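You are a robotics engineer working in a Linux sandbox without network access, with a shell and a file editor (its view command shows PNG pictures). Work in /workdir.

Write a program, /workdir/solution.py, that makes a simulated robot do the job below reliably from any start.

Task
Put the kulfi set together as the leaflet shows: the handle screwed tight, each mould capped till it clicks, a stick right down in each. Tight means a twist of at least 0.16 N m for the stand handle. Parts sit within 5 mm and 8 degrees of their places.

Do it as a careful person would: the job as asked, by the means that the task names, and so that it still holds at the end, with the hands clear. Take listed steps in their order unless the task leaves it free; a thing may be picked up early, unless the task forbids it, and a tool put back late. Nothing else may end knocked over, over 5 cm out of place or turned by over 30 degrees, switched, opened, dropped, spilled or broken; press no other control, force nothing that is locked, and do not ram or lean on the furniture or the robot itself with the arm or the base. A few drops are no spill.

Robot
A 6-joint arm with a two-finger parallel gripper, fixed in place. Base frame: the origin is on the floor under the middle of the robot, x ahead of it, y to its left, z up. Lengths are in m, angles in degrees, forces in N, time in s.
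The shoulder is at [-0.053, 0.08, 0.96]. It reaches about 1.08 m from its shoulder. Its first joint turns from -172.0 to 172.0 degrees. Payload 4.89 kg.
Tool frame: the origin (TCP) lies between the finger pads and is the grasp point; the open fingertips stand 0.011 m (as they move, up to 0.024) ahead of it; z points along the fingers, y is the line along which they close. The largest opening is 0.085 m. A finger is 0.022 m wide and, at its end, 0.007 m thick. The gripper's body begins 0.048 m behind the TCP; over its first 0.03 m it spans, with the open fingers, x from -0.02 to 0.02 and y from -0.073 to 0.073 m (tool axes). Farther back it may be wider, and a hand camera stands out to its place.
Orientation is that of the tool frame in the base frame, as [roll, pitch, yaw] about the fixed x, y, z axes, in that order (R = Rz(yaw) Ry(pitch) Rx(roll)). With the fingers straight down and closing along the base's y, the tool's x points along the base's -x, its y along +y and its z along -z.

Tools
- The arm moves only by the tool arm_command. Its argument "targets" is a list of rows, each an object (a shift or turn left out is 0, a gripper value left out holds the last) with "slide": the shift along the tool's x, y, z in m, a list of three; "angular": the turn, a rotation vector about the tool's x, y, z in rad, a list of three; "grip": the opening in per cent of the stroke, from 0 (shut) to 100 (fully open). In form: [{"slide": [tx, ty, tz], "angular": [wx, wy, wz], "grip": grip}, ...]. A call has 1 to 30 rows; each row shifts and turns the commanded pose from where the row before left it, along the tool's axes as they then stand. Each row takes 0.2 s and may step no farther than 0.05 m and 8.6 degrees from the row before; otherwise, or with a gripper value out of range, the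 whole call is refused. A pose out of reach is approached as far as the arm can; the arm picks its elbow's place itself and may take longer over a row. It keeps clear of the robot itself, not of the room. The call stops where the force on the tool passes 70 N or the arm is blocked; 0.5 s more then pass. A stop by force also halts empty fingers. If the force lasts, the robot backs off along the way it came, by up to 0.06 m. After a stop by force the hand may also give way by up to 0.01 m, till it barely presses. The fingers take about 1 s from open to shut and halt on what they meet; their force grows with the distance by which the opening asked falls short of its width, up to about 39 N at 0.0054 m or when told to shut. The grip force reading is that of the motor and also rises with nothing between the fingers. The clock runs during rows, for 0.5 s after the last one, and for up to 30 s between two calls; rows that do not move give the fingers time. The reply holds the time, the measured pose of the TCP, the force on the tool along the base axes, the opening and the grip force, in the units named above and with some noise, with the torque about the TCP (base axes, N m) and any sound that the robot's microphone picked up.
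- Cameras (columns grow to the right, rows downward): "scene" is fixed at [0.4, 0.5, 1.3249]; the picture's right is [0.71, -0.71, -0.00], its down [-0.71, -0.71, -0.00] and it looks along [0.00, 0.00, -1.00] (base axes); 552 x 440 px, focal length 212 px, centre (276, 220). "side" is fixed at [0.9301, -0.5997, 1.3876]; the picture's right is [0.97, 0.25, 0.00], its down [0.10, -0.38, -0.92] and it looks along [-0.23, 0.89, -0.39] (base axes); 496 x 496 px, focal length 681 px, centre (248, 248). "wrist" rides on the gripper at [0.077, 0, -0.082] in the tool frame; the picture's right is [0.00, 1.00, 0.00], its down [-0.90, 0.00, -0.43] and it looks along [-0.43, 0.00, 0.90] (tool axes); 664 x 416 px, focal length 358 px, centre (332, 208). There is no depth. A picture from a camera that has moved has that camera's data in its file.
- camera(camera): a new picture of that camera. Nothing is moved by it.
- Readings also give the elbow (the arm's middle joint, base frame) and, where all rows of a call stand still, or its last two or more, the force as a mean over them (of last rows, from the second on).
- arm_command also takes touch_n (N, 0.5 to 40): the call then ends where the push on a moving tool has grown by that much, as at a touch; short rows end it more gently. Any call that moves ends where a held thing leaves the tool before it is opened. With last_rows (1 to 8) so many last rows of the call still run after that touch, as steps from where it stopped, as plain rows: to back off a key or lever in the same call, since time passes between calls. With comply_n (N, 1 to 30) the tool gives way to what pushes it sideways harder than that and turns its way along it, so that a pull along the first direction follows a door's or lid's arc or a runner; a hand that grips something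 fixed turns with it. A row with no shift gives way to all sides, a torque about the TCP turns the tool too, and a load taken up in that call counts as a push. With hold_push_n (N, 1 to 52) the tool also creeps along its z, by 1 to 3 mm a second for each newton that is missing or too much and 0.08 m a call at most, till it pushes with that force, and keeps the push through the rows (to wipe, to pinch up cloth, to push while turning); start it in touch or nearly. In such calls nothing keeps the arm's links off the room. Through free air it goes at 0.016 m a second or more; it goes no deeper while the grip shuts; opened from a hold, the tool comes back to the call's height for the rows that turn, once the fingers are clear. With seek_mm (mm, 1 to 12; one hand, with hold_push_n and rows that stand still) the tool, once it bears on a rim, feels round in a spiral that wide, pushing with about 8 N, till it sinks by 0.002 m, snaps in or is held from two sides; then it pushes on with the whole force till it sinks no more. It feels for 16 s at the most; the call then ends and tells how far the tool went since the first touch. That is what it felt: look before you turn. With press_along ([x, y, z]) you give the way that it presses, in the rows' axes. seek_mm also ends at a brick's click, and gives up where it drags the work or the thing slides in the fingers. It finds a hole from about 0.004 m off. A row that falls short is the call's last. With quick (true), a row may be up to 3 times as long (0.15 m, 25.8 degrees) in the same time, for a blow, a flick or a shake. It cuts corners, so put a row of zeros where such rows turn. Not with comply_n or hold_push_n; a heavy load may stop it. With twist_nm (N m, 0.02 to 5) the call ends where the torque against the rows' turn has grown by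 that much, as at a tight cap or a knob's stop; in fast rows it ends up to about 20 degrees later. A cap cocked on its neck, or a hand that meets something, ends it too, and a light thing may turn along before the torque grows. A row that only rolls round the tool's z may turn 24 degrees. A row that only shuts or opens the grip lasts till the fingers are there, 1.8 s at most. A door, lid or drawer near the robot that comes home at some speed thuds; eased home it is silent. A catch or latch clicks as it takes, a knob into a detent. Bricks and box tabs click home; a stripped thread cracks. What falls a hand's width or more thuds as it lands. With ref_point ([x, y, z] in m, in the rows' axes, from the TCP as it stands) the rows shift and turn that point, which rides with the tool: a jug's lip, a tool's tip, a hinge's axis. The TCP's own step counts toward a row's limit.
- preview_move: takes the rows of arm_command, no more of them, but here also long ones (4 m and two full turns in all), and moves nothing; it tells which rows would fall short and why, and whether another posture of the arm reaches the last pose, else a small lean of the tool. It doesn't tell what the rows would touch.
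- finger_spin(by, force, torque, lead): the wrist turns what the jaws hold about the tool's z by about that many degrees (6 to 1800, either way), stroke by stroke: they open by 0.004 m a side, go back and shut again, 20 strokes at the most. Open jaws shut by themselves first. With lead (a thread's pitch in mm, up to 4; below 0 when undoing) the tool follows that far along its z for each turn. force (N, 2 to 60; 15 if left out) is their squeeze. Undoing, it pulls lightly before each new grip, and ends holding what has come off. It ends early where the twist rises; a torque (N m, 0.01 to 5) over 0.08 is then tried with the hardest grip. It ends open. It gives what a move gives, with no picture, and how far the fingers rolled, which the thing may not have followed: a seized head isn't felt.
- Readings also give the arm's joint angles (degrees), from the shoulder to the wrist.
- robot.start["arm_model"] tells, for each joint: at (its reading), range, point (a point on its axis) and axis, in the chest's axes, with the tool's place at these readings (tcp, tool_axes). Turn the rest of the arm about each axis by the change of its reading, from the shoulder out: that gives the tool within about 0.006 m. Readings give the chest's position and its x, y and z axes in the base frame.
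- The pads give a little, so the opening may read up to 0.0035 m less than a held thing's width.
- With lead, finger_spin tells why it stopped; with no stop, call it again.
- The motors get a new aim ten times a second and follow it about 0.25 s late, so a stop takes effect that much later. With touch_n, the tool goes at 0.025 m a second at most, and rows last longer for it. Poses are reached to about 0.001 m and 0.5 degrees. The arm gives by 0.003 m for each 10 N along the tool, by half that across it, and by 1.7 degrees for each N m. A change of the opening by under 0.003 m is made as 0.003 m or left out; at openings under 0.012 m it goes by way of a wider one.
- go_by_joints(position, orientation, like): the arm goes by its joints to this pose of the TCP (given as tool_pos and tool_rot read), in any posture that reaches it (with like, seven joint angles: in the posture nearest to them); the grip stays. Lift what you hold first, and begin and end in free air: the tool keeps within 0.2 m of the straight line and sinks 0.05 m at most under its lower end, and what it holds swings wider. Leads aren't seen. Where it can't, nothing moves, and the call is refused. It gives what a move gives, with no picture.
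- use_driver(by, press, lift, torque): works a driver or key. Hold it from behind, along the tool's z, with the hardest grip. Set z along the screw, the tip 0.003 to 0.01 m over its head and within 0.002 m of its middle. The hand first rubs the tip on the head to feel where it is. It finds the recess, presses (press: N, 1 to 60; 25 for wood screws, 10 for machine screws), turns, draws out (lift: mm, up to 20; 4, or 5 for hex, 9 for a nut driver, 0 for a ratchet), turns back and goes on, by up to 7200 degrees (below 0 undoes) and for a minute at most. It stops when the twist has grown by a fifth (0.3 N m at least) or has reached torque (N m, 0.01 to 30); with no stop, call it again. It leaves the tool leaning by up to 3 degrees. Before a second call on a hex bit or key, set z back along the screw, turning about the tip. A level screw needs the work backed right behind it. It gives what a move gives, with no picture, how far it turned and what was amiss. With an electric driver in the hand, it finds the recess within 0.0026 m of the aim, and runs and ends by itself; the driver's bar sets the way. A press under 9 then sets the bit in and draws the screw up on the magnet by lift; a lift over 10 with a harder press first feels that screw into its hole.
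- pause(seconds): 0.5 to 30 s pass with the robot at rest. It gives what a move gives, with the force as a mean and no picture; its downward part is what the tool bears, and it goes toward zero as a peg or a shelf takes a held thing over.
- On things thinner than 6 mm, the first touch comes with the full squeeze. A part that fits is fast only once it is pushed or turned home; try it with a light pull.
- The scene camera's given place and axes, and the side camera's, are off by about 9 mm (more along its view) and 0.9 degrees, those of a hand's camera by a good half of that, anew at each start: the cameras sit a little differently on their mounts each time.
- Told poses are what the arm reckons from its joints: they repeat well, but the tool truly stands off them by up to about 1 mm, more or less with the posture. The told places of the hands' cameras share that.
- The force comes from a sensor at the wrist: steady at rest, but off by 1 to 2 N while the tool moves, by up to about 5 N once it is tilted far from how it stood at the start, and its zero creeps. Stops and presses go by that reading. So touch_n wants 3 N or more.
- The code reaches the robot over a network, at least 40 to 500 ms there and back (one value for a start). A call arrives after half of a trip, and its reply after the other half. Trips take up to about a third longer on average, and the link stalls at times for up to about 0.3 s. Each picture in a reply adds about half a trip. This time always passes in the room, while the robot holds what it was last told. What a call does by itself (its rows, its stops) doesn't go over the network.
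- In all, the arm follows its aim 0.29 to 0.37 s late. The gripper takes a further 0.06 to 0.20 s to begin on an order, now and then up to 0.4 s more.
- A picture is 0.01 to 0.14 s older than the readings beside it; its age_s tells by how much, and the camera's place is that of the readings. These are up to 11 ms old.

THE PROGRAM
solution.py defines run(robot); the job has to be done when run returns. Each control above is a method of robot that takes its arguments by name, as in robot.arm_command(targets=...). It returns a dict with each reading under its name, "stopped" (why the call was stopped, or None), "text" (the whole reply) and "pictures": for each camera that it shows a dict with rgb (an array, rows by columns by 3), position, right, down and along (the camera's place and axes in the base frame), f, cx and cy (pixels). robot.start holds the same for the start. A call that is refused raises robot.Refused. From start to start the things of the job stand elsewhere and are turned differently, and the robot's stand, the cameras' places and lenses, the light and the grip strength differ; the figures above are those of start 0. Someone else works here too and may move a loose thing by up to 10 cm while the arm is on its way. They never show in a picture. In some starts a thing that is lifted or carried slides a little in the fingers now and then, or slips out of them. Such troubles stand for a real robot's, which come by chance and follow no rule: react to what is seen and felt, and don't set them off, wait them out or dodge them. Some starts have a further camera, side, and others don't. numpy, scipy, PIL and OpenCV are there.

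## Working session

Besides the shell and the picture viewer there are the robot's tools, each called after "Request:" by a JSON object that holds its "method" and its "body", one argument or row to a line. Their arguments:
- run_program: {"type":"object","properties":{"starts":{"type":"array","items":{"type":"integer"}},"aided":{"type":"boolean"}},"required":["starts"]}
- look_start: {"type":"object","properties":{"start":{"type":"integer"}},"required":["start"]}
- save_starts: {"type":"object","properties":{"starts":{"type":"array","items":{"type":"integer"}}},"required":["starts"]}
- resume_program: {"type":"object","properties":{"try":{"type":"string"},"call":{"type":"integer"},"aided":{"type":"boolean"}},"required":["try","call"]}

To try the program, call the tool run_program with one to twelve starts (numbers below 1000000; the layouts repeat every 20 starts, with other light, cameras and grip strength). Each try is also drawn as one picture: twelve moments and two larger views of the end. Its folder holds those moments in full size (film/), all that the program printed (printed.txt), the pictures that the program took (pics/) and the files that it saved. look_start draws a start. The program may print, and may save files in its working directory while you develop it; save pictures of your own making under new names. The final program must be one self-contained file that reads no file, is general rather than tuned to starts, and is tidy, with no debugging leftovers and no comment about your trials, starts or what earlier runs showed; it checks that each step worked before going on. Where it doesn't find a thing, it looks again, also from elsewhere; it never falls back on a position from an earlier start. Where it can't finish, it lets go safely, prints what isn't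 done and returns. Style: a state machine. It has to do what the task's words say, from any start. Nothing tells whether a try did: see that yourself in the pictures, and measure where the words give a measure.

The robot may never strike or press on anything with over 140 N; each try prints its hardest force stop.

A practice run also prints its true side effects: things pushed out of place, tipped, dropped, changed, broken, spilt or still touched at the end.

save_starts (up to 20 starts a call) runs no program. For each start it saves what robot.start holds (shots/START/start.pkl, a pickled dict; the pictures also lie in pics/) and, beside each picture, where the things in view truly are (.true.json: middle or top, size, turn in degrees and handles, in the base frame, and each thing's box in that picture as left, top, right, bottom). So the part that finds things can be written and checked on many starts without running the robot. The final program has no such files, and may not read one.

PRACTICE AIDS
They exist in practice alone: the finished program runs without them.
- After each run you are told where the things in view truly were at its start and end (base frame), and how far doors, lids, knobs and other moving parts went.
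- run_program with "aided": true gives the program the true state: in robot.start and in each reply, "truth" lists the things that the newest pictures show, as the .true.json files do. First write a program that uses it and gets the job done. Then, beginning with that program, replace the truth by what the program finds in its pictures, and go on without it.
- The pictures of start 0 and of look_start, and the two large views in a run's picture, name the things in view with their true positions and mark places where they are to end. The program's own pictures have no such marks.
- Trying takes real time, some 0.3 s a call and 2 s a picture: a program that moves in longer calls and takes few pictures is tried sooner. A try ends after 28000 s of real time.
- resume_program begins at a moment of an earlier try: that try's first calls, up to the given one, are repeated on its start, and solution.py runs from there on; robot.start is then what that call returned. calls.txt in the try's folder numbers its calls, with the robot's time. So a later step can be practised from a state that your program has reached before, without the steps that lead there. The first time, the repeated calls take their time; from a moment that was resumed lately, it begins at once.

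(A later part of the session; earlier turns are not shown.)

```bash
cd /workdir/dev; cat src/b_shapes.py src/c_view.py src/d_fit.py
```

```text
# ---------------------------------------------------------------- shapes

def circle(height, radius, centre=(0, 0, 0)):
    """Points and tangents round a level circle."""
    around = np.linspace(0, 360, int(np.clip(radius * 3.5, 16, 120)), endpoint=False)
    return MM * (np.add(centre, [0, 0, height]) + radius * heading(around)), heading(around + 90)


def segment(a, b, count=5):
    a, b = np.asarray(a, float), np.asarray(b, float)
    t = (np.arange(count)[:, None] + 0.5) / count
    return MM * (a + t * (b - a)), np.tile(unit(b - a), (count, 1))


def hexagon(height, across, down=None):
    """Edges of a hexagon whose flats face x, and of the prism that reaches down from it."""
    corners = across / np.sqrt(3) * heading(np.arange(30, 390, 60)) + UP * height
    edges = [segment(a, b) for a, b in zip(corners, np.roll(corners, 1, 0))]
    return edges + [segment(a, a - UP * down) for a in corners if down]


class Kind:
    """A part's shape, round about its z with the origin in its foot, and the edges that it shows.

    The profile lists (height, radius) in mm. Curves and flanks are listed by the cue that shows
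    them; a flank is the silhouette between two heights.
    """

    def __init__(self, name, profile, curves, flanks=None, bores=(), period=None):
        self.name, self.period = name, period
        self.heights, self.radii = MM * np.array(profile, float).T
        self.length, self.width = self.heights[-1], 2 * self.radii.max()
        self.curves = {cue: [np.concatenate(c) for c in zip(*some)] for cue, some in curves.items()}
        self.flanks = flanks or {}
        self.bores = [(MM * np.asarray(centre), MM * radius) for centre, radius in bores]
        self.middle = UP * self.length / 2
        self.slices = np.unique(np.round(np.r_[self.heights[:-1] + 0.0006, self.heights[1:] - 0.0006], 3))

    def radius(self, height):
        return np.interp(height, self.heights, self.radii, left=0, right=0)

    def contains(self, points, inset=0.0004):
        height = points[..., 2]
        inside = ((norm(points[..., :2]) < self.radius(height) - inset)
                  & (height > inset) & (height < self.length - inset))
        for centre, radius in self.bores:
            inside &= norm(points[..., :2] - centre[:2]) > radius + inset
        return inside

    def hides(self, points, eye):
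        """Which of the points the part hides from an eye, all in its own frame."""
        rays = unit(eye - points)
        nearest = -dot(points[:, :2], rays[:, :2]) / (dot(rays[:, :2], rays[:, :2]) + 1e-9)
        steps = [np.full(len(points), step) for step in (0.001, 0.002, 0.004, 0.008, 0.016)] + [nearest]
        steps += [(height - points[:, 2]) / np.where(rays[:, 2], rays[:, 2], 1e-9)
                  for height in self.slices]
        steps = np.clip(steps, 0.001, norm(eye - points))[..., None]
        return self.contains(points + steps * rays).any(0)

    def edges(self, eye):
        """For each cue, the points and tangents of the edges seen from a place in this frame."""
        found = {cue: [curve] for cue, curve in self.curves.items()}
        for cue, flanks in self.flanks.items():
            for low, high in flanks:
                r0, r1 = self.radius(MM * np.array([low + 0.01, high - 0.01])) / MM
                graze = (r0 + (r1 - r0) * (eye[2] / MM - low) / (high - low)) * MM / norm(eye[:2])
                for side in (-1, 1) if abs(graze) < 0.9 else ():
                    out = heading(bearing(eye) + side * np.degrees(np.arccos(graze)))
                    found.setdefault(cue, []).append(segment(
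                        r0 * out + low * UP, r1 * out + high * UP, int((high - low) / 2.5) + 1))
        for cue, some in found.items():
            points, tangents = (np.concatenate(c) for c in zip(*some))
            seen = ~self.hides(points, eye)
            yield cue, points[seen], tangents[seen]

    @functools.lru_cache(None)
    def skin(self, spacing):
        """Points all over the surface."""
        outline = np.column_stack([np.r_[0, self.radii, 0], np.r_[0, self.heights, self.length]])
        along = np.r_[0, np.cumsum(norm(np.diff(outline, axis=0)))]
        stations = np.union1d(np.arange(0, along[-1], spacing), along)
        return np.concatenate([
            r * heading(np.linspace(0, 360, int(2 * np.pi * r / spacing) + 1, endpoint=False)) + z * UP
            for r, z in zip(*(np.interp(stations, along, c) for c in outline.T))])


MAT = 0.008       # thickness of the mats that parts may lie on
HOLES = 66 * heading(np.arange(0, 360, 60))

STAND = Kind(
    "stand", [(0, 90), (6.3, 89.3), (6.8, 16.8), (10, 14), (42, 14), (42.01, 8.2), (57, 8.2),
              (59, 6.8), (59.01, 4), (72, 4), (73, 3)],
    {"any": [circle(6.3, 89.3), circle(6.8, 16.8), circle(42, 14), circle(73, 3),
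             *hexagon(57, 16.4, 15), *hexagon(42, 16.4), *hexagon(59, 13.6)]},
    {"any": [(12, 42)]}, period=60)
PLATE = Kind(
    "plate", [(0, 91), (4, 91), (4.01, 16), (18, 16)],
    {"orange": [circle(z, r, centre) for z in (0.5, 4)
                for r, centre in [(91, (0, 0, 0))] + [(18.3, hole) for hole in HOLES]],
     "any": [circle(18, 16), *hexagon(18, 17.2)]},
    bores=[(hole, 18.3) for hole in HOLES], period=60)
HANDLE = Kind(
    "handle", [(0, 10.8), (16, 10.8), (21.6, 4.8), (66, 4.8), (72.6, 6.4), (77.3, 13.8), (96, 13.8),
               (100, 9)],
    {"any": [circle(0, 10.8), circle(16, 10.8), circle(21.6, 4.8), circle(72.6, 6.4),
             circle(77.3, 13.6), circle(96, 13.6), circle(100, 9)]},
    {"any": [(0, 16), (22, 66), (72.6, 77.3), (77.3, 96)]})
MOULD = Kind(
    "mould", [(0, 11.6), (1, 12.8), (75, 21)],
    {"rim": [circle(75, 20.2)], "any": [circle(0, 11.6), circle(75, 21), circle(75, 19.5)]},
    {"any": [(1, 75)]})
CAP = Kind(
    "cap", [(0, 24.5), (11, 24.5), (11.01, 8), (22, 8)],
    {"green": [circle(0, 24.5)], "any": [circle(10.8, 24.5), circle(22, 8), circle(22, 6)]},
    {"green": [(0, 11)]})
STICK = Kind(
    "stick", [(0, 2.7), (0.8, 3.5), (124.2, 3.5), (125, 2.7)],
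    {"any": [circle(0, 2.9), circle(125, 2.9)]}, {"any": [(1, 124)]})


CAMERA = np.array([0.077, 0, -0.082])           # in tool axes
SIGHT = unit([-0.33, 0, 0.944])                 # from the camera, between the fingers and ahead of them


def fingertip(gap):
    """How far the fingertips stand ahead of the TCP at an opening."""
    return np.interp(gap, [0.016, 0.045, 0.060, 0.085], [0.0244, 0.0218, 0.019, 0.011])


def hand_slabs(gap):
    """The gripper as convex slabs in tool axes: an outline in y and z, and a range of x, in mm."""
    g, tip = gap / MM / 2, fingertip(gap) / MM
    knee = (np.interp(g, [0, 20, 42.5], [64, 69, 70]), np.interp(g, [0, 42.5], [-65, -90]))
    finger = [([(g, tip), (g + 8, tip), (g + 15, tip - 6), (g + 16, tip - 37), (g, tip - 37)], -11, 11),
              ([(g + 16, tip - 33), (g + 32, tip - 46), (knee[0], knee[1] + 4), (knee[0], knee[1] - 7),
                (38, -95), (g + 2, tip - 37)], -14, 14),
              ([(g + 2, tip - 38), (g + 14, tip - 38), (g + 14, tip - 50), (10, -78)], -20, 20)]
    finger += [([(-y, z) for y, z in outline], x0, x1) for outline, x0, x1 in finger]
    body = [(42, -90, -48, -20, 20), (18, -125, -82, -58, -35), (18, -120, -76, 58, 98),
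            (40, -200, -90, -22, 22), (22, -200, -90, -40, 60)]
    return finger + [([(-y, z0), (y, z0), (y, z1), (-y, z1)], x0, x1) for y, z0, z1, x0, x1 in body]


# ---------------------------------------------------------------- pictures

def sample(image, pixels):
    """The image's values at any array of pixel places; zero outside of it."""
    flat = np.asarray(pixels, np.float32).reshape(-1, 2)
    count = len(flat)
    flat = np.resize(flat, (count // 1024 + 1, 1024, 2))
    values = cv2.remap(image, flat, None, cv2.INTER_LINEAR)
    return values.reshape(-1, *image.shape[2:])[:count].reshape(pixels.shape[:-1] + image.shape[2:])


def tint(colour, name):
    """How much each pixel of a white-balanced picture has the named colour, from 0 to 1."""
    hue, saturation, value = cv2.split(cv2.cvtColor(colour, cv2.COLOR_RGB2HSV))
    if name == "black":
        return ramp(value, 0.65, 0.45) * ramp(saturation, 0.3, 0.18)
    if name == "steel":
        return ramp(saturation, 0.25, 0.12)
    middle, spread, least, most, light = {
        "green": (115, 30, 0.3, 1, 0.3), "orange": (24, 6, 0.56, 1, 0.3),
        "bamboo": (41, 3.5, 0.28, 0.56, 0.3), "wood": (33, 9, 0.28, 0.58, 0.85)}[name]
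    return (ramp(abs(hue - middle), 1.7 * spread, spread) * ramp(saturation, least - 0.08, least)
            * ramp(saturation, most + 0.08, most) * ramp(value, light - 0.15, light))


def grain(colour, cue):
    """Edge strength at each pixel, as a vector at twice the angle of the edge's normal."""
    if cue == "rim":
        light = cv2.GaussianBlur(np.sqrt(colour.min(2)), (0, 0), 0.9)
        xx, yy, xy = (cv2.Sobel(light, -1, *order, scale=0.25) for order in ((2, 0), (0, 2), (1, 1)))
        return np.dstack([yy - xx, -2 * xy]) * (2.5 * (xx + yy < 0))[..., None]
    red, green, blue = cv2.split(colour)
    if cue == "green":
        layers = [2 * np.maximum(green - np.maximum(red, blue), 0)]
    elif cue == "orange":
        layers = [np.maximum(red - blue, 0)]
    else:
        layers = [np.sqrt(red + green + blue) * 0.8, red - green, (red + green) / 2 - blue]
    field = 0
    for layer in layers:
        layer = cv2.GaussianBlur(layer, (0, 0), 0.6)
        x, y = cv2.Sobel(layer, -1, 1, 0, scale=0.125), cv2.Sobel(layer, -1, 0, 1, scale=0.125)
        field = field + np.dstack([x * x - y * y, 2 * x * y])
    return field / np.sqrt(cv2.magnitude(*cv2.split(field)) + 1e-9)[..., None]


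def soften(strength):
    """Edge strength brought into -1 to 1, so that a faint edge counts nearly as much as a bold one."""
    return strength / (abs(strength) + 0.025)


def doubled(direction):
    x, y = direction[..., 0], direction[..., 1]
    return np.stack([x * x - y * y, 2 * x * y], -1).astype(np.float32)


class View:
    """A picture of the wrist camera with the place it was taken from."""

    def __init__(self, picture, tool, gap):
        self.rgb = np.ascontiguousarray(picture["rgb"][..., :3], np.uint8)
        self.grey = cv2.cvtColor(self.rgb, cv2.COLOR_RGB2GRAY)
        self.focal = picture["f"]
        self.centre = np.array([picture["cx"], picture["cy"]]) - 0.5
        axes = np.column_stack([picture["right"], picture["down"], picture["along"]])
        self.told = pose(Rotation.from_matrix(axes).as_matrix(), picture["position"])
        self.tool, self.gap = tool, gap
        self.mount(np.eye(4))

    def mount(self, correction):
        self.pose = self.told @ correction
        self.eye = self.pose[:3, 3]

    def develop(self, white):
        """Balances the colours and masks the fingers, once the camera is calibrated."""
        self.colour = (self.rgb / white).astype(np.float32)
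        self.layers = {}
        clear = np.zeros_like(self.grey)
        clear[2:-2, 2:-2] = 1
        for outline, *sides in hand_slabs(self.gap)[:7]:
            corners = MM * np.array([(x, y, z) for y, z in outline for x in sides])
            pixels = np.int32(self.project(carry(self.tool, corners)))
            cv2.fillConvexPoly(clear, cv2.convexHull(pixels), 0)
        self.clear = cv2.erode(clear, np.ones((7, 7))).astype(np.float32)

    def layer(self, make, name):
        if (make, name) not in self.layers:
            self.layers[make, name] = make(self.colour, name)
        return self.layers[make, name]

    def project(self, points):
        local = (points - self.eye) @ self.pose[:3, :3]
        return self.centre + self.focal * local[..., :2] / np.maximum(local[..., 2:], 0.005)

    def sees(self, points):
        return sample(self.clear, self.project(points)) > 0.99

    def on_level(self, pixels, height):
        flat = (pixels - self.centre) / self.focal
        rays = np.concatenate([flat, np.ones_like(flat[..., :1])], -1) @ self.pose[:3, :3].T
        return self.eye + rays * ((height - self.eye[2]) / np.minimum(rays[..., 2:], -0.05))


def white_of(views):
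    """The colour of middling grey in these pictures."""
    pixels = np.concatenate([view.rgb[:250:3, ::3].reshape(-1, 3) for view in views]).astype(float)
    pixels = pixels[(pixels.min(1) > 40) & (pixels.max(1) < 245)]
    white = pixels.mean(0)
    for _ in range(4):
        balanced = pixels / white
        white = pixels[np.ptp(balanced, axis=1) < 0.12 * balanced.mean(1)].mean(0)
    return white


def calibrate(views, height):
    """The wrist camera's true seat on its mount and the table's height, from the cloth's pattern."""
    sift, matcher = cv2.SIFT_create(900), cv2.BFMatcher()
    features = []
    for view in views:
        view.mount(np.eye(4))
        keys, descriptors = sift.detectAndCompute(view.grey, None)
        features.append((np.array([key.pt for key in keys]).reshape(-1, 2) - 0.25, descriptors))
    pairs = []
    for (a, (at_a, of_a)), (b, (at_b, of_b)) in itertools.combinations(zip(views, features), 2):
        if norm(a.eye - b.eye) > 0.45 or min(len(at_a), len(at_b)) < 20:
            continue
        found = np.array([(m.queryIdx, m.trainIdx) for m, n in matcher.knnMatch(of_a, of_b, k=2)
                          if m.distance < 0.8 * n.distance], int).reshape(-1, 2)
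        p, q = at_a[found[:, 0]], at_b[found[:, 1]]
        near = norm(a.on_level(p, height) - b.on_level(q, height)) < 0.06
        if near.sum() >= 15:
            flat = cv2.findHomography(p[near], q[near], cv2.RANSAC, 1.2)[1].ravel() > 0
            if flat.sum() >= 15:
                pairs.append((a, b, p[near][flat][:120], q[near][flat][:120]))
    if len(pairs) < 4:
        raise Setback("too little of the table was seen to calibrate the camera")

    def correction(x):
        return pose(Rotation.from_rotvec(x[3:6]).as_matrix(), x[:3])

    def misses(x):
        for view in views:
            view.mount(correction(x))
        return np.concatenate([(b.project(a.on_level(p, x[6])) - q).ravel() for a, b, p, q in pairs])

    best = least_squares(misses, [0, 0, 0, 0, 0, 0, height], loss="soft_l1", f_scale=0.4, x_scale=0.01)
    misses(best.x)
    return correction(best.x), best.x[6]


# ---------------------------------------------------------------- fitting a shape to pictures

class EdgeFit:
    """Moves a part's shape until its edges lie on those in the pictures.

    The spread says how far it may shift (mm) along and turn (degrees) about the given axes.
    """

    STEP = 0.5      # pixels between the samples across an edge

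    def __init__(self, kind, views, spread, axes, blockers=(), pivot=None):
        self.kind, self.views, self.axes, self.blockers = kind, views, axes, blockers
        self.pivot = kind.middle if pivot is None else pivot
        self.count = 0      # edge points in view
        self.spread = np.r_[MM * np.array(spread[:3]), np.radians(spread[3:])]
        self.random = np.random.default_rng(0)

    def moved(self, place, x):
        x = x * self.spread
        middle = carry(place, self.pivot)
        rotation = Rotation.from_rotvec(self.axes @ x[3:]).as_matrix()
        return pose(rotation, middle - rotation @ middle + self.axes @ x[:3]) @ place

    def probe(self, place, scale):
        """For each edge point, its shift in pixels with each motion and the edge strength across it."""
        middle = carry(place, self.pivot)
        lines = []
        for view in self.views:
            for cue, points, tangents in self.kind.edges(carry(inverse(place), view.eye)):
                points, tangents = carry(place, points), tangents @ place[:3, :3].T
                keep = view.sees(points)
                for other in self.blockers:
                    local = inverse(other.pose)
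                    keep[keep] = ~other.kind.hides(carry(local, points[keep]), carry(local, view.eye))
                points, pixels = points[keep], view.project(points[keep])
                along = unit(view.project(points + 1e-4 * tangents[keep]) - pixels)
                normals = along[:, ::-1] * [-1, 1]
                motions = [*self.axes.T] + [np.cross(axis, points - middle) for axis in self.axes.T]
                shifts = np.stack([dot(view.project(points + 1e-4 * motion) - pixels, normals)
                                   for motion in motions], -1) * 1e4 * self.spread
                lines.append((view.layer(grain, cue), view.clear, pixels, normals, shifts))
        shifts = np.concatenate([line[-1] for line in lines] or [np.zeros((0, 6))])
        self.count = len(shifts)
        if self.count < 12:
            return None
        reach = min(70, 4 + 2.2 * scale * np.percentile(norm(shifts), 90))
        across = self.STEP * np.arange(-int(reach / self.STEP), int(reach / self.STEP) + 1)
        strength = []
        for field, clear, pixels, normals, _ in lines:
            spots = pixels[:, None] + across[:, None] * normals[:, None]
            strength.append(dot(sample(field, spots), doubled(normals)[:, None]) * sample(clear, spots))
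        return shifts, np.concatenate(strength)

    def search(self, shifts, strength, scale):
        """The best motion, by ever narrower random draws on ever sharper edges."""
        thin = slice(None, None, len(shifts) // 700 + 1)
        shifts, strength = shifts[thin], soften(strength[thin])
        width = strength.shape[1]
        rows = np.arange(len(shifts)) * width
        sway = np.median(norm(shifts))
        best = np.zeros((1, 6))
        for count in (900, 400, 300, 200):
            blur = max(0.6, 0.22 * scale * sway) / self.STEP
            smooth = (ndimage.gaussian_filter1d(strength, blur, mode="constant")
                      - 0.7 * ndimage.gaussian_filter1d(strength, 3 * blur, mode="constant"))
            draws = np.concatenate([best, best[self.random.integers(len(best), size=count)]
                                    + scale * self.random.normal(size=(count, 6))])
            columns = np.clip(draws @ shifts.T / self.STEP + width / 2, 0, width - 1).astype(int)
            scores = smooth.ravel()[rows + columns].mean(1)
            best = draws[np.argsort(-scores * (1 - 0.01 * dot(draws, draws)))[:8]]
            scale *= 0.45
        return best[0]

    def polish(self, shifts, strength, total):
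        """Least squares on the nearest strong edges; gives the motion and the share of edges found."""
        left, centre, right = strength[:, :-2], strength[:, 1:-1], strength[:, 2:]
        weight = soften(centre) * ((centre > left) & (centre >= right) & (centre > 0))
        offset = self.STEP * (np.arange(centre.shape[1]) - centre.shape[1] // 2
                              + (right - left) / np.maximum(2 * (2 * centre - left - right), 1e-9))
        x = np.zeros(6)
        for tolerance in (1.4, 1.1, 0.8, 0.8):
            pull = weight * np.exp(-0.5 * ((offset - (shifts @ x)[:, None]) / tolerance) ** 2)
            chosen = np.arange(len(pull)), pull.argmax(1)
            trust, aim = pull[chosen], offset[chosen]
            weighted = shifts.T * trust ** 2
            x = np.linalg.solve(weighted @ shifts + 2 * np.eye(6), weighted @ aim - 2 * total)
        return x, trust.mean()

    def run(self, place):
        """The fitted pose and its score, from 0 to 1."""
        total, score = np.zeros(6), 0.0
        for scale, coarse in ((1, True), (0.25, True), (0, False), (0, False)):
            probed = self.probe(place, scale)
            if probed is None:
                return place, 0.0
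            if coarse:
                x = self.search(*probed, scale)
            else:
                x, score = self.polish(*probed, total)
            place, total = self.moved(place, x), total + x
        return place, score
```

```bash
cd /workdir/dev; cat src/e_find.py src/h_world.py
```

```text
# ---------------------------------------------------------------- finding parts on the table

@dataclass(eq=False)
class Rest:
    """A way that a part may rest on a level surface, and how to spot it from above."""
    kind: Kind
    tilt: float         # degrees between its axis and the vertical
    levels: tuple       # mm over the surface at which its outline shows
    cue: str            # the edges that mark it
    colour: str
    spread: tuple       # how far off a first guess may be: mm along and degrees about x, y, z
    least: float        # the lowest score of a fit at which it counts as found
    stage: bool = True  # whether it may be set down this way, to be gripped anew

    @property
    def lying(self):
        return 0 < self.tilt < 180

    def pose(self, place, direction):
        """With its middle over a place on the surface, and its top pointing in a direction."""
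        rotation = turn(UP, np.array(direction)) @ turn([0, 1, 0], np.array(self.tilt))
        skin = (self.kind.skin(0.004) - self.kind.middle) @ rotation.T
        return pose(rotation, place - rotation @ self.kind.middle - UP * skin[:, 2].min())


RESTS = [
    Rest(STAND, 0, (6,), "any", "steel", (3, 3, 2, 1, 1, 20), 0.38),
    Rest(PLATE, 0, (14,), None, "orange", (4, 4, 5, 6, 6, 20), 0.4),
    Rest(CAP, 0, (11,), None, "green", (2, 2, 3, 7, 7, 0), 0.45),
    Rest(MOULD, 0, (75,), "rim", None, (2, 2, 3, 1, 1, 0), 0.45),
    Rest(STICK, 0, (60, 90, 120), None, "bamboo", (1.5, 1.5, 2, 1, 1, 0), 0.36, False),
    Rest(MOULD, 84, (17,), "any", "steel", (3, 2, 2, 0, 3, 5), 0.42),
    Rest(HANDLE, 88, (12,), "any", "black", (2, 2, 2, 0, 3, 4), 0.3),
    Rest(HANDLE, 0, (97,), None, "black", (2, 2, 3, 1, 1, 0), 0.36),
    Rest(STICK, 90, (4,), None, "bamboo", (3, 2, 3, 0, 3, 4), 0.4),
    Rest(CAP, 180, (20,), None, "green", (2, 2, 1, 4, 4, 0), 0.62, False),
    Rest(CAP, 146, (20,), None, "green", (3, 3, 3, 10, 5, 10), 0.45, False),
    Rest(CAP, 90, (24,), None, "green", (3, 3, 3, 0, 5, 10), 0.45),
]


def rest_of(kind, place):
    tilt = angle(place[:3, 2], UP)
    return min((rest for rest in RESTS if rest.kind is kind), key=lambda rest: abs(rest.tilt - tilt))


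class Chart:
    """A grid over a part of the table, on which pictures are laid as if taken from straight above."""

    def __init__(self, low, size, cell=0.002):
        self.low, self.size, self.cell = np.array(low[:2]), tuple(int(n) for n in size), cell

    @classmethod
    def around(cls, points, margin):
        low, high = points[:, :2].min(0) - margin, points[:, :2].max(0) + margin
        return cls(low, (high - low) / 0.002)

    def finer(self):
        return Chart(self.low - self.cell / 4, 2 * np.array(self.size), self.cell / 2)

    def blank(self, *depth, dtype=np.float32):
        return np.zeros((*self.size[::-1], *depth), dtype)

    def place(self, column, row, height):
        return np.array([*(self.low + self.cell * np.array([column, row])), height])

    def cells(self, points):
        return (points[..., :2] - self.low) / self.cell

    def index(self, points):
        """Rows and columns of the cells under the points."""
        cells = np.clip(self.cells(points) + 0.5, 0, np.array(self.size) - 1).astype(np.int32)
        return cells[..., 1], cells[..., 0]

    def window(self, view, height):
        """The part of this chart that a view shows, and its place in this chart's arrays."""
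        rows, columns = view.grey.shape
        rows, columns = self.index(view.on_level(np.array([[0, 0], [columns, 0], [0, rows], [columns, rows]]), height))
        part = Chart(self.place(columns.min(), rows.min(), 0), (np.ptp(columns) + 1, np.ptp(rows) + 1))
        return part, np.s_[rows.min():rows.max() + 1, columns.min():columns.max() + 1]

    def lay(self, view, image, height):
        """An image of a view, as it would lie on the level at this height."""
        grid = np.column_stack([[self.cell, 0, 0], [0, self.cell, 0], [*self.low, height] - view.eye])
        lens = np.array([[view.focal, 0, view.centre[0]], [0, view.focal, view.centre[1]], [0, 0, 1]])
        return cv2.warpPerspective(image, lens @ view.pose[:3, :3].T @ grid, self.size,
                                   flags=cv2.INTER_LINEAR | cv2.WARP_INVERSE_MAP)


class Finder:
    """Lists the places where parts may be, from several pictures at once."""

    def __init__(self, views, chart, surfaces):
        self.views, self.chart, self.surfaces = views, chart, surfaces

    def fused(self, rest, surface):
        """Edge grain and colour at a rest's levels, as the mean over the pictures of each cell."""
        count, edges, tinted = self.chart.blank() + 0.6, self.chart.blank(2), self.chart.blank()
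        for view, level in itertools.product(self.views, rest.levels):
            height = surface + MM * level
            part, where = self.chart.window(view, height)
            clear = cv2.erode(part.lay(view, view.clear, height), np.ones((3, 3)))
            count[where] += clear
            if rest.colour:
                tinted[where] += clear * part.lay(view, view.layer(tint, rest.colour), height)
            if rest.cue:
                field = grain(part.finer().lay(view, view.colour, height), rest.cue)
                field /= (cv2.magnitude(*cv2.split(field)) + 0.025)[..., None]
                edges[where] += clear[..., None] * cv2.resize(field, part.size, interpolation=cv2.INTER_AREA)
        return cv2.GaussianBlur(edges / count[..., None], (0, 0), 0.6), tinted / count

    def stencils(self, rest, direction):
        """What the grain and the colour look like round a part that rests this way."""
        kind, place = rest.kind, rest.pose(np.zeros(3), direction)
        half = int(max(kind.width, kind.length * rest.lying) * 0.6 / self.chart.cell) + 5
        patch = Chart([-half * self.chart.cell] * 2, [2 * half + 1] * 2)
        edges, body = patch.blank(2), patch.blank()
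        for cue, points, tangents in kind.edges(carry(inverse(place), np.array([0.001, 0, 5]))):
            points, tangents = carry(place, points), tangents @ place[:3, :3].T
            near = (abs(points[:, 2] - MM * rest.levels[0]) < 0.015) & (cue == rest.cue)
            np.add.at(edges, patch.index(points[near]), -doubled(tangents[near]))
        skin = kind.skin(0.001)
        if kind is MOULD and rest.lying:    # polished steel shows streaks along its length
            lengthwise = unit(0.1 * unit(skin * [1, 1, 0]) + UP) @ place[:3, :3].T
            np.add.at(edges, patch.index(carry(place, skin)), -0.012 * doubled(lengthwise))
        if kind is HANDLE:                  # only its knob is black
            skin = skin[skin[:, 2] > 0.074]
        body[patch.index(carry(place, skin))] = 1
        rim = cv2.dilate(body, np.ones((7, 7))) - cv2.dilate(body, np.ones((3, 3)))
        return edges / max(norm(edges).sum(), 1e-9), body / body.sum() - 0.5 * rim / rim.sum()

    def candidates(self, rest, count):
        """The likeliest places and directions, best first."""
        best, choice = self.chart.blank(), self.chart.blank()
        for surface in self.surfaces:
            edges, tinted = self.fused(rest, surface)
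            for direction in range(0, 360, 8 if rest.lying else 360):
                lines, body = self.stencils(rest, direction)
                score = 0.25 * cv2.filter2D(tinted, -1, body)
                for k in range(2 if rest.cue else 0):
                    score += cv2.filter2D(edges[..., k], -1, lines[..., k])
                choice[score > best] = direction
                best = np.maximum(best, score)
        apart = int(max(0.6 * rest.kind.width, 0.015) / self.chart.cell)
        for _ in range(count):
            row, column = np.unravel_index(best.argmax(), best.shape)
            if best[row, column] < 0.05:
                return
            yield self.chart.place(column, row, 0), float(choice[row, column])
            cv2.circle(best, (int(column), int(row)), apart, 0, -1)


# ---------------------------------------------------------------- what is where

@dataclass
class Seat:
    """How a kind of part goes into the set; lengths in m."""
    count: int
    support: Kind       # the part that it goes on or into
    height: float       # of its foot over the support's foot
    depth: float        # from where it first can touch down to its seat
    hover: float        # the gap over that first touch at which the camera sees both parts
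    slack: float        # how far short of its seat it may stop and still be in


SEATS = {
    PLATE: Seat(1, STAND, 0.042, 0.031, 0.045, 0.005),
    HANDLE: Seat(1, PLATE, 0.023, 0.008, 0.020, 0.004),
    MOULD: Seat(6, PLATE, -0.035, 0.039, 0.020, 0.010),
    CAP: Seat(6, MOULD, 0.067, 0.008, 0.060, 0.0045),
    STICK: Seat(6, CAP, -0.0635, 0.0855, 0.015, 0.005),
}
COUNTS = {STAND: 1, **{kind: seat.count for kind, seat in SEATS.items()}}
THREAD = 0.005      # how far the handle sinks as it is screwed on


@dataclass(eq=False)
class Part:
    kind: Kind
    pose: np.ndarray
    slot: int = None            # which of its kind's places in the set it has taken
    fast: bool = False          # screwed tight, or clicked
    in_hand: np.ndarray = None  # its pose in the tool's frame, while it is held

    @property
    def middle(self):
        return carry(self.pose, self.kind.middle)

    def shown(self, view):
        """The share of it that lies within a picture and clear of the fingers."""
        return view.sees(carry(self.pose, self.kind.skin(0.012))).mean()

    def overlaps(self, other):
        if self.kind is other.kind and norm(self.middle - other.middle) < max(0.015, 0.6 * self.kind.width):
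            return True
        return any(b.kind.contains(carry(inverse(b.pose) @ a.pose, a.kind.skin(0.004)), 0.0025).any()
                   for a, b in ((self, other), (other, self)))


class World:
    """The parts and the table as the wrist camera has shown them."""

    def __init__(self, height):
        self.height = height
        self.mount = self.white = self.table = None
        self.parts = []
        self.block = np.zeros((0, 3))

    def of(self, kind):
        return [part for part in self.parts if part.kind is kind]

    def loose(self, kind):
        return [part for part in self.of(kind) if part.slot is None]

    def seated(self, kind, slot=0):
        return next((part for part in self.of(kind) if part.slot == slot), None)

    def missing(self):
        return [kind for kind, count in COUNTS.items() if len(self.of(kind)) < count]

    @property
    def anchor(self):
        """The part by which the whole set is followed."""
        return self.seated(PLATE) or self.seated(STAND)

    def support(self, kind, slot):
        under = SEATS[kind].support
        return self.seated(under, slot if COUNTS[under] > 1 else 0)

    def goal(self, kind, slot):
        support = self.support(kind, slot).pose
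        aside = MM * HOLES[slot] * (kind is MOULD)
        return pose(frame(UP, support[:3, 0]), carry(support, aside) + SEATS[kind].height * UP)

    def open_slots(self, kind):
        return [slot for slot in range(COUNTS[kind])
                if kind in SEATS and self.support(kind, slot) and not self.seated(kind, slot)]

    def terrain(self, *without):
        standing = [part for part in self.parts if part.in_hand is None and part not in without]
        return Terrain(self.table, standing, self.block)

    def develop(self, view):
        view.mount(self.mount)
        view.develop(self.white)

    def fit(self, part, views, spread, axes=None, pivot=None):
        """The part's pose by these pictures and its score, which is None if they hardly show it."""
        views = sorted((view for view in views if part.shown(view) > 0.15),
                       key=lambda view: norm(view.eye - part.middle) / part.shown(view))[:6]
        blockers = [other for other in self.parts if other is not part
                    and norm((other.middle - part.middle)[:2]) < 0.12 + other.kind.width / 2]
        if axes is None:
            axes = turn(UP, bearing(part.pose[:3, 2]))
        fit = EdgeFit(part.kind, views, spread, axes, blockers, pivot)
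        place, score = fit.run(part.pose)
        return place, (score if fit.count >= 25 else None)

    def put(self, part, place):
        """Notes a part's new pose; the rest of the set goes along with its anchor."""
        if part is self.anchor:
            motion = place @ inverse(part.pose)
            for other in self.parts:
                if other.slot is not None and other is not part:
                    other.pose = motion @ other.pose
        part.pose = place

    def refit(self, part, views):
        """Whether the part is about where it was thought to be; None if the pictures can't tell."""
        rest = rest_of(part.kind, part.pose)
        spread = np.array(rest.spread, float)
        if len(views) == 1:
            spread = np.minimum(spread, (2, 2, 0.3, 1, 1, 2))
        if part.slot is not None:
            spread = np.minimum(spread, (2, 2, 1.5, 0.2, 0.2, 20))
        place, score = self.fit(part, views, spread)
        LOG("refit", part.kind.name, part.slot, len(views), score, (place - part.pose)[:3, 3] / MM, np.degrees(turn_between(part.pose, place)))  # DEV
        if score is None or 0.6 * rest.least < score < rest.least:
            return None
        if score >= rest.least:
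            self.put(part, place)
        return bool(score >= rest.least)

    def refit_held(self, part, view):
        """Finds how the part sits in the fingers now."""
        part.pose = view.tool @ part.in_hand
        pads = carry(inverse(part.in_hand), (fingertip(view.gap) - 0.008) * UP)
        fits = [self.fit(part, [view], spread, view.tool[:3, :3], pads)
                for spread in ((1.5, 0.4, 1.5, 0.5, 2, 1.5), (3, 0.4, 5, 1, 8, 4))]
        (near, near_score), (far, far_score) = [(place, score or 0) for place, score in fits]
        part.pose = far if far_score > near_score + 0.06 else near
        LOG("held", part.kind.name, near_score, far_score, (inverse(view.tool) @ part.pose - part.in_hand)[:3, 3] / MM, np.degrees(turn_between(view.tool @ part.in_hand, part.pose)))  # DEV
        if max(near_score, far_score) < 0.25:
            raise Setback(f"the {part.kind.name} is not seen where the fingers should hold it")
        part.in_hand = inverse(view.tool) @ part.pose

    def search(self, kind, views, chart):
        """Adds the missing parts of a kind that the pictures show, be it in the set or on the table."""
        for slot in self.open_slots(kind):
            part = Part(kind, self.goal(kind, slot), slot)
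            if len(self.of(kind)) < COUNTS[kind] and self.refit(part, views):
                self.parts.append(part)
        wanted = COUNTS[kind] - len(self.of(kind))
        finder = Finder(views, chart, [self.height, self.height + MAT])
        found, chosen = [], []
        for rest in RESTS:
            if rest.kind is not kind or sum(margin > 0.08 for margin, _ in chosen) >= wanted:
                continue
            guesses = finder.candidates(rest, COUNTS[kind] + 5)
            for (place, direction), surface in itertools.product(guesses, finder.surfaces):
                part = Part(kind, rest.pose(place + surface * UP, direction))
                if not any(part.overlaps(other) for other in self.parts):
                    part.pose, score = self.fit(part, views, rest.spread)
                    if (score or 0) >= rest.least:
                        found.append((score - rest.least, part))
            chosen = []
            for margin, part in sorted(found, key=lambda entry: -entry[0]):
                if not any(part.overlaps(other) for other in self.parts + [p for _, p in chosen]):
                    chosen.append((margin, part))
        LOG("search", kind.name, wanted, [(round(margin, 2), round(angle(p.pose[:3, 2], UP)), p.middle) for margin, p in chosen])  # DEV
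        for _, part in chosen[:wanted]:
            part.slot = 0 if kind is STAND else None
            self.parts.append(part)

    def follow_set(self, views, chart):
        """Finds the set again after it was moved; tells whether it did."""
        anchor = self.anchor
        rest = rest_of(anchor.kind, anchor.pose)
        before = anchor.pose
        for place, _ in Finder(views, chart, [before[2, 3]]).candidates(rest, 3):
            self.put(anchor, pose(before[:3, :3], place + before[2, 3] * UP))
            if self.refit(anchor, views):
                return True
            self.put(anchor, before)
        return False

    def update(self, views, chart, doubtful=None):
        """Refits what is known, forgets what is gone, and looks for what is missing."""
        if self.anchor and self.refit(self.anchor, views) is False and not self.follow_set(views, chart):
            self.parts = [part for part in self.parts if part.slot is None]
        for part in list(self.parts):
            in_view = part.slot is None and sum(part.shown(view) for view in views) > 1.7
            if (in_view or part is doubtful) and self.refit(part, views) is False:
                self.parts.remove(part)
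        for kind in self.missing():
            self.search(kind, views, chart)
        sticks = [part.middle for part in self.loose(STICK) if part.pose[2, 2] > 0.9]
        if len(sticks) == COUNTS[STICK]:
            self.block = stick_block(np.array(sticks), self.height)

    def chart_table(self, views, chart, base):
        self.table = Table(views, chart, self.height, base)
        for part in self.parts:
            self.table.explain(part.kind, part.pose)


def stick_block(sticks, table):
    """Points over the top of the block that the sticks stand in."""
    centre, size, direction = cv2.minAreaRect(np.float32(sticks[:, :2] / MM))
    x, y = np.meshgrid(*(np.arange(-side / 2 - 14, side / 2 + 14, 0.7) for side in size))
    top = np.column_stack([x.ravel(), y.ravel(), np.full(x.size, 38)])
    return MM * (top @ turn(UP, np.array(direction)).T + [*centre, 0]) + table * UP
```

```bash
cd /workdir/dev; cat src/f_terrain.py src/g_plan.py
```

```text
# ---------------------------------------------------------------- what is in the way

def disc(radius):
    return cv2.getStructuringElement(cv2.MORPH_ELLIPSE, (2 * radius + 1,) * 2)


def patches(mask, opening, least):
    """The mask's patches that are neither thin nor small."""
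    labels, count = ndimage.label(cv2.morphologyEx(np.uint8(mask), cv2.MORPH_OPEN, disc(opening)))
    sizes = np.bincount(labels.ravel())
    return [np.uint8(labels == k) for k in range(1, count + 1) if sizes[k] > least]


def hull(cells, like):
    return cv2.fillConvexPoly(np.zeros_like(like), cv2.convexHull(np.int32(cells)), 1)


def distance_inside(mask):
    return cv2.distanceTransform(np.uint8(mask), cv2.DIST_L2, 5)


class Table:
    """Maps of the bare cloth, of the mats, and of the strange things that stand around."""

    RACK = 0.020    # height of the wooden pegs and battens on the mats

    def __init__(self, views, chart, height, base):
        self.chart, self.height = chart, height
        layers, dull, wood, seen = [], 0, 0, 0.1
        for view in views:
            colour = cv2.GaussianBlur(chart.lay(view, view.colour, height), (0, 0), 0.7)
            clear = cv2.erode(chart.lay(view, view.clear, height), disc(5))
            detail = colour - cv2.GaussianBlur(colour, (0, 0), 2.5)
            energy = cv2.blur(dot(detail, detail), (5, 5))
            layers.append((view.eye, clear, detail / np.sqrt(energy + 0.001)[..., None]))
            dull = dull + (clear * (energy < 0.001) * (colour.max(2) < 1) * (tint(colour, "green") < 0.3)
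                           * (np.ptp(colour, axis=2) > 0.1 * colour.max(2)))
            wood = wood + clear * chart.lay(view, view.layer(tint, "wood"), height + self.RACK)
            seen = seen + clear
        alike, pairs = 0, 0.1
        for (eye, clear, detail), (eye2, clear2, detail2) in itertools.combinations(layers, 2):
            if 0.1 < norm(eye - eye2) < 0.5:    # flat cloth shows the same pattern from every side
                alike = alike + clear * clear2 * cv2.blur(dot(detail, detail2), (11, 11))
                pairs = pairs + clear * clear2
        self.bare = sum(patches(alike > 0.4 * pairs, 7, 2500), chart.blank(dtype=np.uint8))
        if not self.bare.any():
            raise Setback("the table was not found")
        cloth = cv2.findNonZero(self.bare)[:, 0]
        covered = hull(cloth, self.bare) > self.bare
        self.mats = np.zeros_like(self.bare)
        dull = sum(patches((dull > np.maximum(0.15 * seen, 1.5)) & covered, 2, 30), self.mats)
        for group in patches(cv2.dilate(dull, disc(14)), 0, 0):
            if (group & dull).sum() > 1500:
                self.mats |= cv2.dilate(hull(cv2.findNonZero(group & dull), group), disc(2))
        self.racks = self.mats & (wood > 0.7 * seen)
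        self.top = hull(cv2.findNonZero(self.bare | self.mats), self.bare)
        behind = hull(np.r_[cloth, 2 * cloth - chart.cells(base)], self.bare)
        self.strange = (cv2.erode(behind, disc(10)) > (self.bare | self.mats)) & (pairs > 2)

    def explain(self, kind, place):
        """A known part accounts for the hidden cloth round it."""
        mark = np.ones_like(self.bare)
        mark[self.chart.index(carry(place, kind.skin(0.004)))] = 0
        self.strange &= distance_inside(mark) * self.chart.cell > (0.02 if kind is STAND else 0.055)

    def ground(self):
        """Heights in mm; a strange thing is taken to be the taller the wider it is."""
        strange = cv2.dilate(sum(patches(self.strange, 7, 0), np.zeros_like(self.bare)), disc(3))
        heights = strange * (45 + 2 * distance_inside(strange) * self.chart.cell / MM)
        return np.uint8(np.clip(heights, np.maximum(self.mats * MAT, self.racks * self.RACK) / MM, 255))


class Terrain:
    """A height map of all that stands on the table, to tell how much room a pose leaves."""

    MARGINS = np.array([1, 2, 4, 8, 15])        # mm
    LINK = ((30, 60), (45, 52), (60, 40))       # mm beside and below the middle of the arm's links

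    def __init__(self, table, parts, block):
        self.chart, self.height = table.chart.finer(), table.height
        heights, self.bare, self.top = (cv2.resize(layer, self.chart.size, interpolation=cv2.INTER_NEAREST)
                                        for layer in (table.ground(), table.bare, table.top))
        for points in [carry(part.pose, part.kind.skin(0.0008)) for part in parts] + [block]:
            np.maximum.at(heights, self.chart.index(points),
                          np.uint8(np.clip((points[:, 2] - self.height) / MM + 0.5, 0, 255)))
        coarse = np.float32(cv2.dilate(heights, disc(4))[::5, ::5])
        self.link_floor = self.height + MM * np.max(
            [cv2.dilate(coarse, disc(radius // 5)) + rise for radius, rise in self.LINK], 0)
        self.maps = []
        for step in np.diff(self.MARGINS, prepend=0):
            heights = cv2.dilate(heights, disc(int(step)))
            self.maps.append(heights)

    def free_spots(self, allowed):
        """Up to three places on bare cloth, of those allowed, with the most room round them."""
        room = distance_inside(self.bare & (self.maps[0] == 0)) * self.chart.cell
        rows, columns = np.mgrid[:room.shape[0]:5, :room.shape[1]:5].reshape(2, -1)
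        places = np.column_stack([self.chart.low + self.chart.cell * np.c_[columns, rows],
                                  np.full(len(rows), self.height)])
        room = room[rows, columns] * allowed(places)
        for _ in range(3):
            if room.max() > 0.045:
                spot = places[room.argmax()]
                room[norm(places - spot) < 0.12] = 0
                yield spot

    def bears(self, points):
        """Whether all the points are over the table, and not near its edge."""
        return distance_inside(self.top)[self.chart.index(points)].min() * self.chart.cell > 0.02

    def passes(self, links):
        """Whether the arm's links, given by points along their middles, stay clear."""
        rows, columns = self.chart.index(links)
        return np.all(links[..., 2] > self.link_floor[rows // 5, columns // 5], -1)

    def room(self, tools, body):
        """For each tool pose, the widest margin in mm that the body's points keep; 0 in a collision."""
        points, least_height = body
        room = np.zeros(len(tools))
        for first in range(0, len(tools), 400):
            places = carry(tools[first:first + 400].astype(np.float32), points)
            rows, columns = self.chart.index(places)
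            heights = (places[..., 2] - self.height) / MM
            tool, point = np.nonzero(heights - self.maps[-1][rows, columns] < self.MARGINS[-1])
            rows, columns, heights = rows[tool, point], columns[tool, point], heights[tool, point]
            for margin, widened in zip(self.MARGINS, self.maps):
                close = heights - widened[rows, columns] < np.minimum(margin, least_height[point])
                clear = np.bincount(tool[close], minlength=len(places)) == 0
                room[first:first + 400][clear] = margin
        return room


@functools.lru_cache(None)
def hand_points(millimetres):
    """Points over the gripper's surface at an opening."""
    points = []
    for number, (outline, x0, x1) in enumerate(hand_slabs(MM * millimetres)):
        spacing = 6 if number < 7 else 10
        corners = np.array(outline, float)
        rim = np.concatenate([np.linspace(a, b, int(norm(b - a) / spacing) + 1, endpoint=False)
                              for a, b in zip(corners, np.roll(corners, -1, 0))])
        face = np.r_[rim, (rim[::2] + 2 * corners.mean(0)) / 3, (2 * rim[::2] + corners.mean(0)) / 3]
        for x in np.linspace(x0, x1, int((x1 - x0) / spacing) + 2):
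            points.append(np.insert(face if x in (x0, x1) else rim, 0, x, axis=1))
    return MM * np.concatenate(points)


def body_of(gap, held=None):
    """The points that must keep clear, in tool axes, and the most height in mm that each needs."""
    points = hand_points(round(gap / MM))
    least_height = np.where(points[:, 2] > fingertip(gap) - 0.012, 1.0, np.inf)
    if held is not None:
        skin = carry(held.in_hand, held.kind.skin(0.006))
        points, least_height = np.r_[points, skin], np.r_[least_height, np.full(len(skin), np.inf)]
    return points.astype(np.float32), least_height


# ---------------------------------------------------------------- planning

SPIN_ANGLES = np.arange(0, 360, 6.0)
SPINS = pose(turn(UP, SPIN_ANGLES), np.zeros(3))
SLACK = 0.009       # how much wider than a part the fingers open
BACK_OFF = 0.045    # the straight run to and from a grasp


@dataclass(eq=False)
class Grip:
    """The tool's pose in a part's frame, with the fingers closing across the part's axis."""
    tool: np.ndarray
    width: float
    cost: float


@dataclass
class Way:
    """How to take a part somewhere: the tool's pose in its frame, and its pose at the end."""
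    cost: float
    grip: Grip
    tool: np.ndarray
    end: np.ndarray
    slot: int


def holds_on(kind, pitch):
    """Places to hold a part: height on its axis, the fingertips' reach beyond, width (mm), cost."""
    sin, cos = abs(np.sin(np.radians(pitch))), abs(np.cos(np.radians(pitch)))
    steep, crosswise = abs(pitch) <= 35, 45 <= abs(pitch) <= 135

    def across(height, depth):
        """With the pads' corner so deep beyond the axis, and their contact centred at the height."""
        contact = min(depth / (sin * cos + 1e-9), 22 / sin)
        return height + np.sign(abs(pitch) - 90) * (11 / sin - contact / 2), (depth - 11 * cos) / sin

    if kind is STAND and steep:
        yield 14 + 11 * sin, 0, 28, 0
    if kind is PLATE and steep:
        yield 5.5 + 11 * sin, 0, 32, 4 * sin ** 2
    if kind is CAP and abs(pitch) <= 25:
        yield 12.2 + 11 * sin, 0, 16, 15 * sin ** 2
    if kind is CAP and abs(pitch) >= 40:
        yield 5.5, 5, 49, 3
    if kind is MOULD and steep:
        yield 75, 15, 42, 0
    if kind is MOULD and crosswise:
        yield from ((*across(71, 16), 42, 0.5), (*across(72, 10), 42, 2))
    if kind is HANDLE and steep:
        yield 87, 9, 27.6, 0
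    if kind is HANDLE and crosswise:
        for depth, cost in ((10, 0), (7, 1.2), (4.5, 4)):
            yield from ((*across(87, depth + 1), 27.6, cost), (*across(38, depth), 9.6, cost),
                        (*across(52, depth), 9.6, cost), (*across(7, min(depth, 9)), 21.6, cost + 1))
    if kind is STICK and steep:
        yield 113, 9, 7, 0
    if kind is STICK and 65 <= abs(pitch) <= 115:
        yield *across(106, 2.4), 7, 0


@functools.lru_cache(None)
def grips_of(kind):
    grips = []
    for pitch in range(-180, 180, 5):
        rotation = turn([0, 1, 0], np.array(180.0 - pitch))
        for height, beyond, width, cost in holds_on(kind, pitch):
            tool = pose(rotation, MM * height * UP - (fingertip(MM * width) - MM * beyond) * rotation[:, 2])
            if not kind.contains(carry(tool, hand_points(round(width + 1)))).any():
                grips.append(Grip(tool, MM * width, cost))
    return grips


@functools.lru_cache(None)
def hooks():
    """Poses of the shut fingertips just over the handle's shaft, between its two shoulders."""
    found = []
    for pitch, roll in itertools.product(range(50, 131, 10), (0, 75, 90, 105, 180, 255, 270, 285)):
        rotation = turn([0, 1, 0], np.array(180.0 - pitch)) @ turn(UP, np.array(float(roll)))
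        points = hand_points(0) @ rotation.T
        lowest = points[points[:, 0] > points[:, 0].max() - 0.002]
        tool = pose(rotation, [-0.0055 - lowest[:, 0].max(), 0, 0.045] - lowest.mean(0) * [0, 1, 1])
        if not HANDLE.contains(carry(tool, hand_points(0)), 0).any():
            found.append(Grip(tool, 0.0, 0.5 * (roll % 90 > 0)))
    return found


def along_fingers(tool, distance):
    return shifted(tool, distance * tool[..., :3, 2])


def aligned(kind, place, goal):
    """The goal, spun about its axis so that a part gets there with the least turning."""
    spin = bearing(goal[:3, :3].T @ place[:3, 0])
    return goal @ pose(turn(UP, np.array(spin - wrap(spin, kind.period or 1e-6))), np.zeros(3))


class Planner:
    """Chooses grips and paths that the arm can reach and that keep clear of everything."""

    def __init__(self, kinematics, terrain):
        self.kinematics, self.terrain = kinematics, terrain

    def reach(self, tools):
        """Spare reach in m; below zero also where the wrist would touch something."""
        spare, links = self.kinematics.solve(tools)
        return np.where(self.terrain.passes(links), spare, -1)

    def site_costs(self, kind, places, grips, most_lift=0.135):
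        """The cost of each grip at each spin about the axis, for a part at each of the places."""
        tools = places[:, None, None] @ SPINS @ np.stack([grip.tool for grip in grips])[:, None]
        lift = np.where(places[:, 2, 2] > 0.8, min(kind.length + 0.035, most_lift), 0.025)
        spare = np.minimum(self.reach(tools), self.reach(shifted(tools, lift[:, None, None, None] * UP)))
        tilt, slope, roll = angle(tools[..., :3, 2], -UP), abs(tools[..., 2, 1]), abs(self.kinematics.roll(tools))
        costs = ((tilt / 50) ** 2 + 5 * slope ** 2 + 0.3 * (roll / 180) ** 2 + ramp(roll, 160, 173)
                 + 1.5 * ramp(spare, 0.03, 0))
        costs[(spare < 0.003) | (tilt > 85) | (slope > 0.6)] = np.inf
        for k, grip in enumerate(grips):
            open_gap, usable = grip.width + SLACK, np.isfinite(costs[:, k])
            sunk = along_fingers(tools[:, k][usable], fingertip(grip.width) - fingertip(open_gap))
            room = self.terrain.room(sunk, body_of(open_gap))
            costs[:, k][usable] += np.where(room > 0, 6 / np.maximum(room, 1), np.inf)
        return costs

    def transfers(self, kind, start, ends):
        """The ways from a pose to any of the ends, each of which is a pose, a cost and a slot."""
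        grips = grips_of(kind)
        first = self.site_costs(kind, start[None], grips)[0]
        usable = np.flatnonzero(np.isfinite(first.min(1)))
        if not len(usable):
            return
        last = self.site_costs(kind, np.stack([end[0] for end in ends]), [grips[k] for k in usable])
        classes = len(SPINS) * kind.period // 360 if kind.period else 1
        for (end, extra, slot), costs in zip(ends, last):
            for (k, cost), same in itertools.product(zip(usable, costs), range(classes)):
                a, b, spins = first[k, same::classes], cost[same::classes], SPINS[same::classes]
                total = grips[k].cost + a.min() + b.min() + extra
                if np.isfinite(total):
                    tool = spins[a.argmin()] @ grips[k].tool
                    yield Way(total, grips[k], tool, end @ spins[b.argmin()] @ inverse(spins[a.argmin()]), slot)

    def drags(self, start, ends):
        """The ways to draw a lying handle lengthwise to any of the ends, each a pose and a cost."""
        first, *lasts = self.site_costs(HANDLE, np.stack([start] + [end for end, _ in ends]), hooks())
        first[:, (start @ SPINS)[:, 2, 0] > -0.85] = np.inf      # the hook has to come from above
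        core = HANDLE.skin(0.003) * [0.6, 0.6, 1]
        for (end, extra), last in zip(ends, lasts):
            slide = self.terrain.room(straight(start, end), (core, np.ones(len(core))))
            if slide.min() < 1 or not self.terrain.bears(carry(end, core)):
                continue
            costs = first + last + [[hook.cost] for hook in hooks()] + extra
            for k, spin in zip(*np.unravel_index(np.argsort(costs, None)[:12], costs.shape)):
                tool = SPINS[spin] @ hooks()[k].tool
                if np.isfinite(costs[k, spin]) and self.free(straight(start @ tool, end @ tool), body_of(0), 1):
                    yield Way(costs[k, spin], hooks()[k], tool, end, None)
                    break

    def way_out(self, tool, gap):
        """The shift that takes the open hand clear of a grasp, along its fingers or up; or None."""
        for shift in (-BACK_OFF * tool[:3, 2], BACK_OFF * UP):
            if self.free(straight(shifted(tool, shift), tool), body_of(gap), 1):
                return shift
        return None

    def set_down_pose(self, part, goal, width):
        """The tool's pose that brings a held part to a goal with little turning, or None."""
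        goal = aligned(part.kind, part.pose, goal)
        costs = self.site_costs(part.kind, goal[None], [Grip(inverse(part.in_hand), width, 0)])[0, 0]
        costs += np.where(SPIN_ANGLES % (part.kind.period or 1), np.inf, abs(wrap(SPIN_ANGLES)) / 3)
        return goal @ SPINS[costs.argmin()] @ inverse(part.in_hand) if np.isfinite(costs.min()) else None

    def onward_costs(self, kind, stages, goals):
        """For a part at each stage, the cost of getting it to a goal, by other stages if need be."""
        grips = grips_of(kind)
        sites = self.site_costs(kind, np.stack([*stages, *goals]), grips).min(2)
        hops = (sites[:len(stages), None] + sites + [grip.cost for grip in grips]).min(2) + 4
        costs = np.r_[np.full(len(stages), np.inf), np.zeros(len(goals))]
        for _ in range(2):
            costs[:len(stages)] = (hops + costs).min(1)
        return costs[:len(stages)]

    def raised(self, tool, level):
        """The pose lifted to a level, and drawn in as far as the arm's reach demands."""
        inward = -np.arange(0, 0.2, 0.005)[:, None] * self.kinematics.outward(tool[:3, 3])
        tools = shifted(tool, inward + (level - tool[2, 3]) * UP)
        return tools[np.argmax(self.reach(tools) > 0.004)]

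    def free(self, path, body, room):
        return self.reach(path).min() > -0.001 and self.terrain.room(path, body).min() >= room

    def route(self, start, end, body, end_body):
        """A path up, round and down, no higher than need be; None if there is none.

        The fingers take their new opening before the last leg.
        """
        start_room = min(self.terrain.room(start[None], body)[0], 4)
        end_room = np.clip(self.terrain.room(end[None], end_body)[0], 1, 4)
        if body is end_body and norm((end - start)[:3, 3]) < 0.1 and norm(turn_between(start, end)) < 0.3:
            if self.free(straight(start, end), body, min(start_room, end_room)):
                return [straight(start, end)]
        for level in max(start[2, 3], end[2, 3]) + np.arange(0, 0.28, 0.015):
            up, down = straight(start, self.raised(start, level)), straight(self.raised(end, level), end)
            if self.free(up, body, start_room) and self.free(down, end_body, end_room):
                for bulge in (0, 0.05, -0.04):
                    over = self.kinematics.between(up[-1], down[0], bulge)
                    if self.free(over, body, 15):
                        return [up, over, down]
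        return None

    def vantage(self, target, distance, roll, body):
        """A pose from which the wrist camera shows the target, clear of the fingers."""
        for farther, tilt in itertools.product(np.arange(0, 0.25, 0.02), (0, 10, 20, 30, 40)):
            z = self.kinematics.outward(target) * np.sin(np.radians(tilt)) - UP * np.cos(np.radians(tilt))
            tool = self.kinematics.tool_pose(target, z, np.array(float(roll)))
            tool = shifted(tool, -tool[:3, :3] @ (CAMERA + (distance + farther) * SIGHT))
            if self.reach(tool) > 0.015 and self.terrain.room(shifted(tool, -0.01 * UP)[None], body)[0] >= 15:
                return tool
        return None
```

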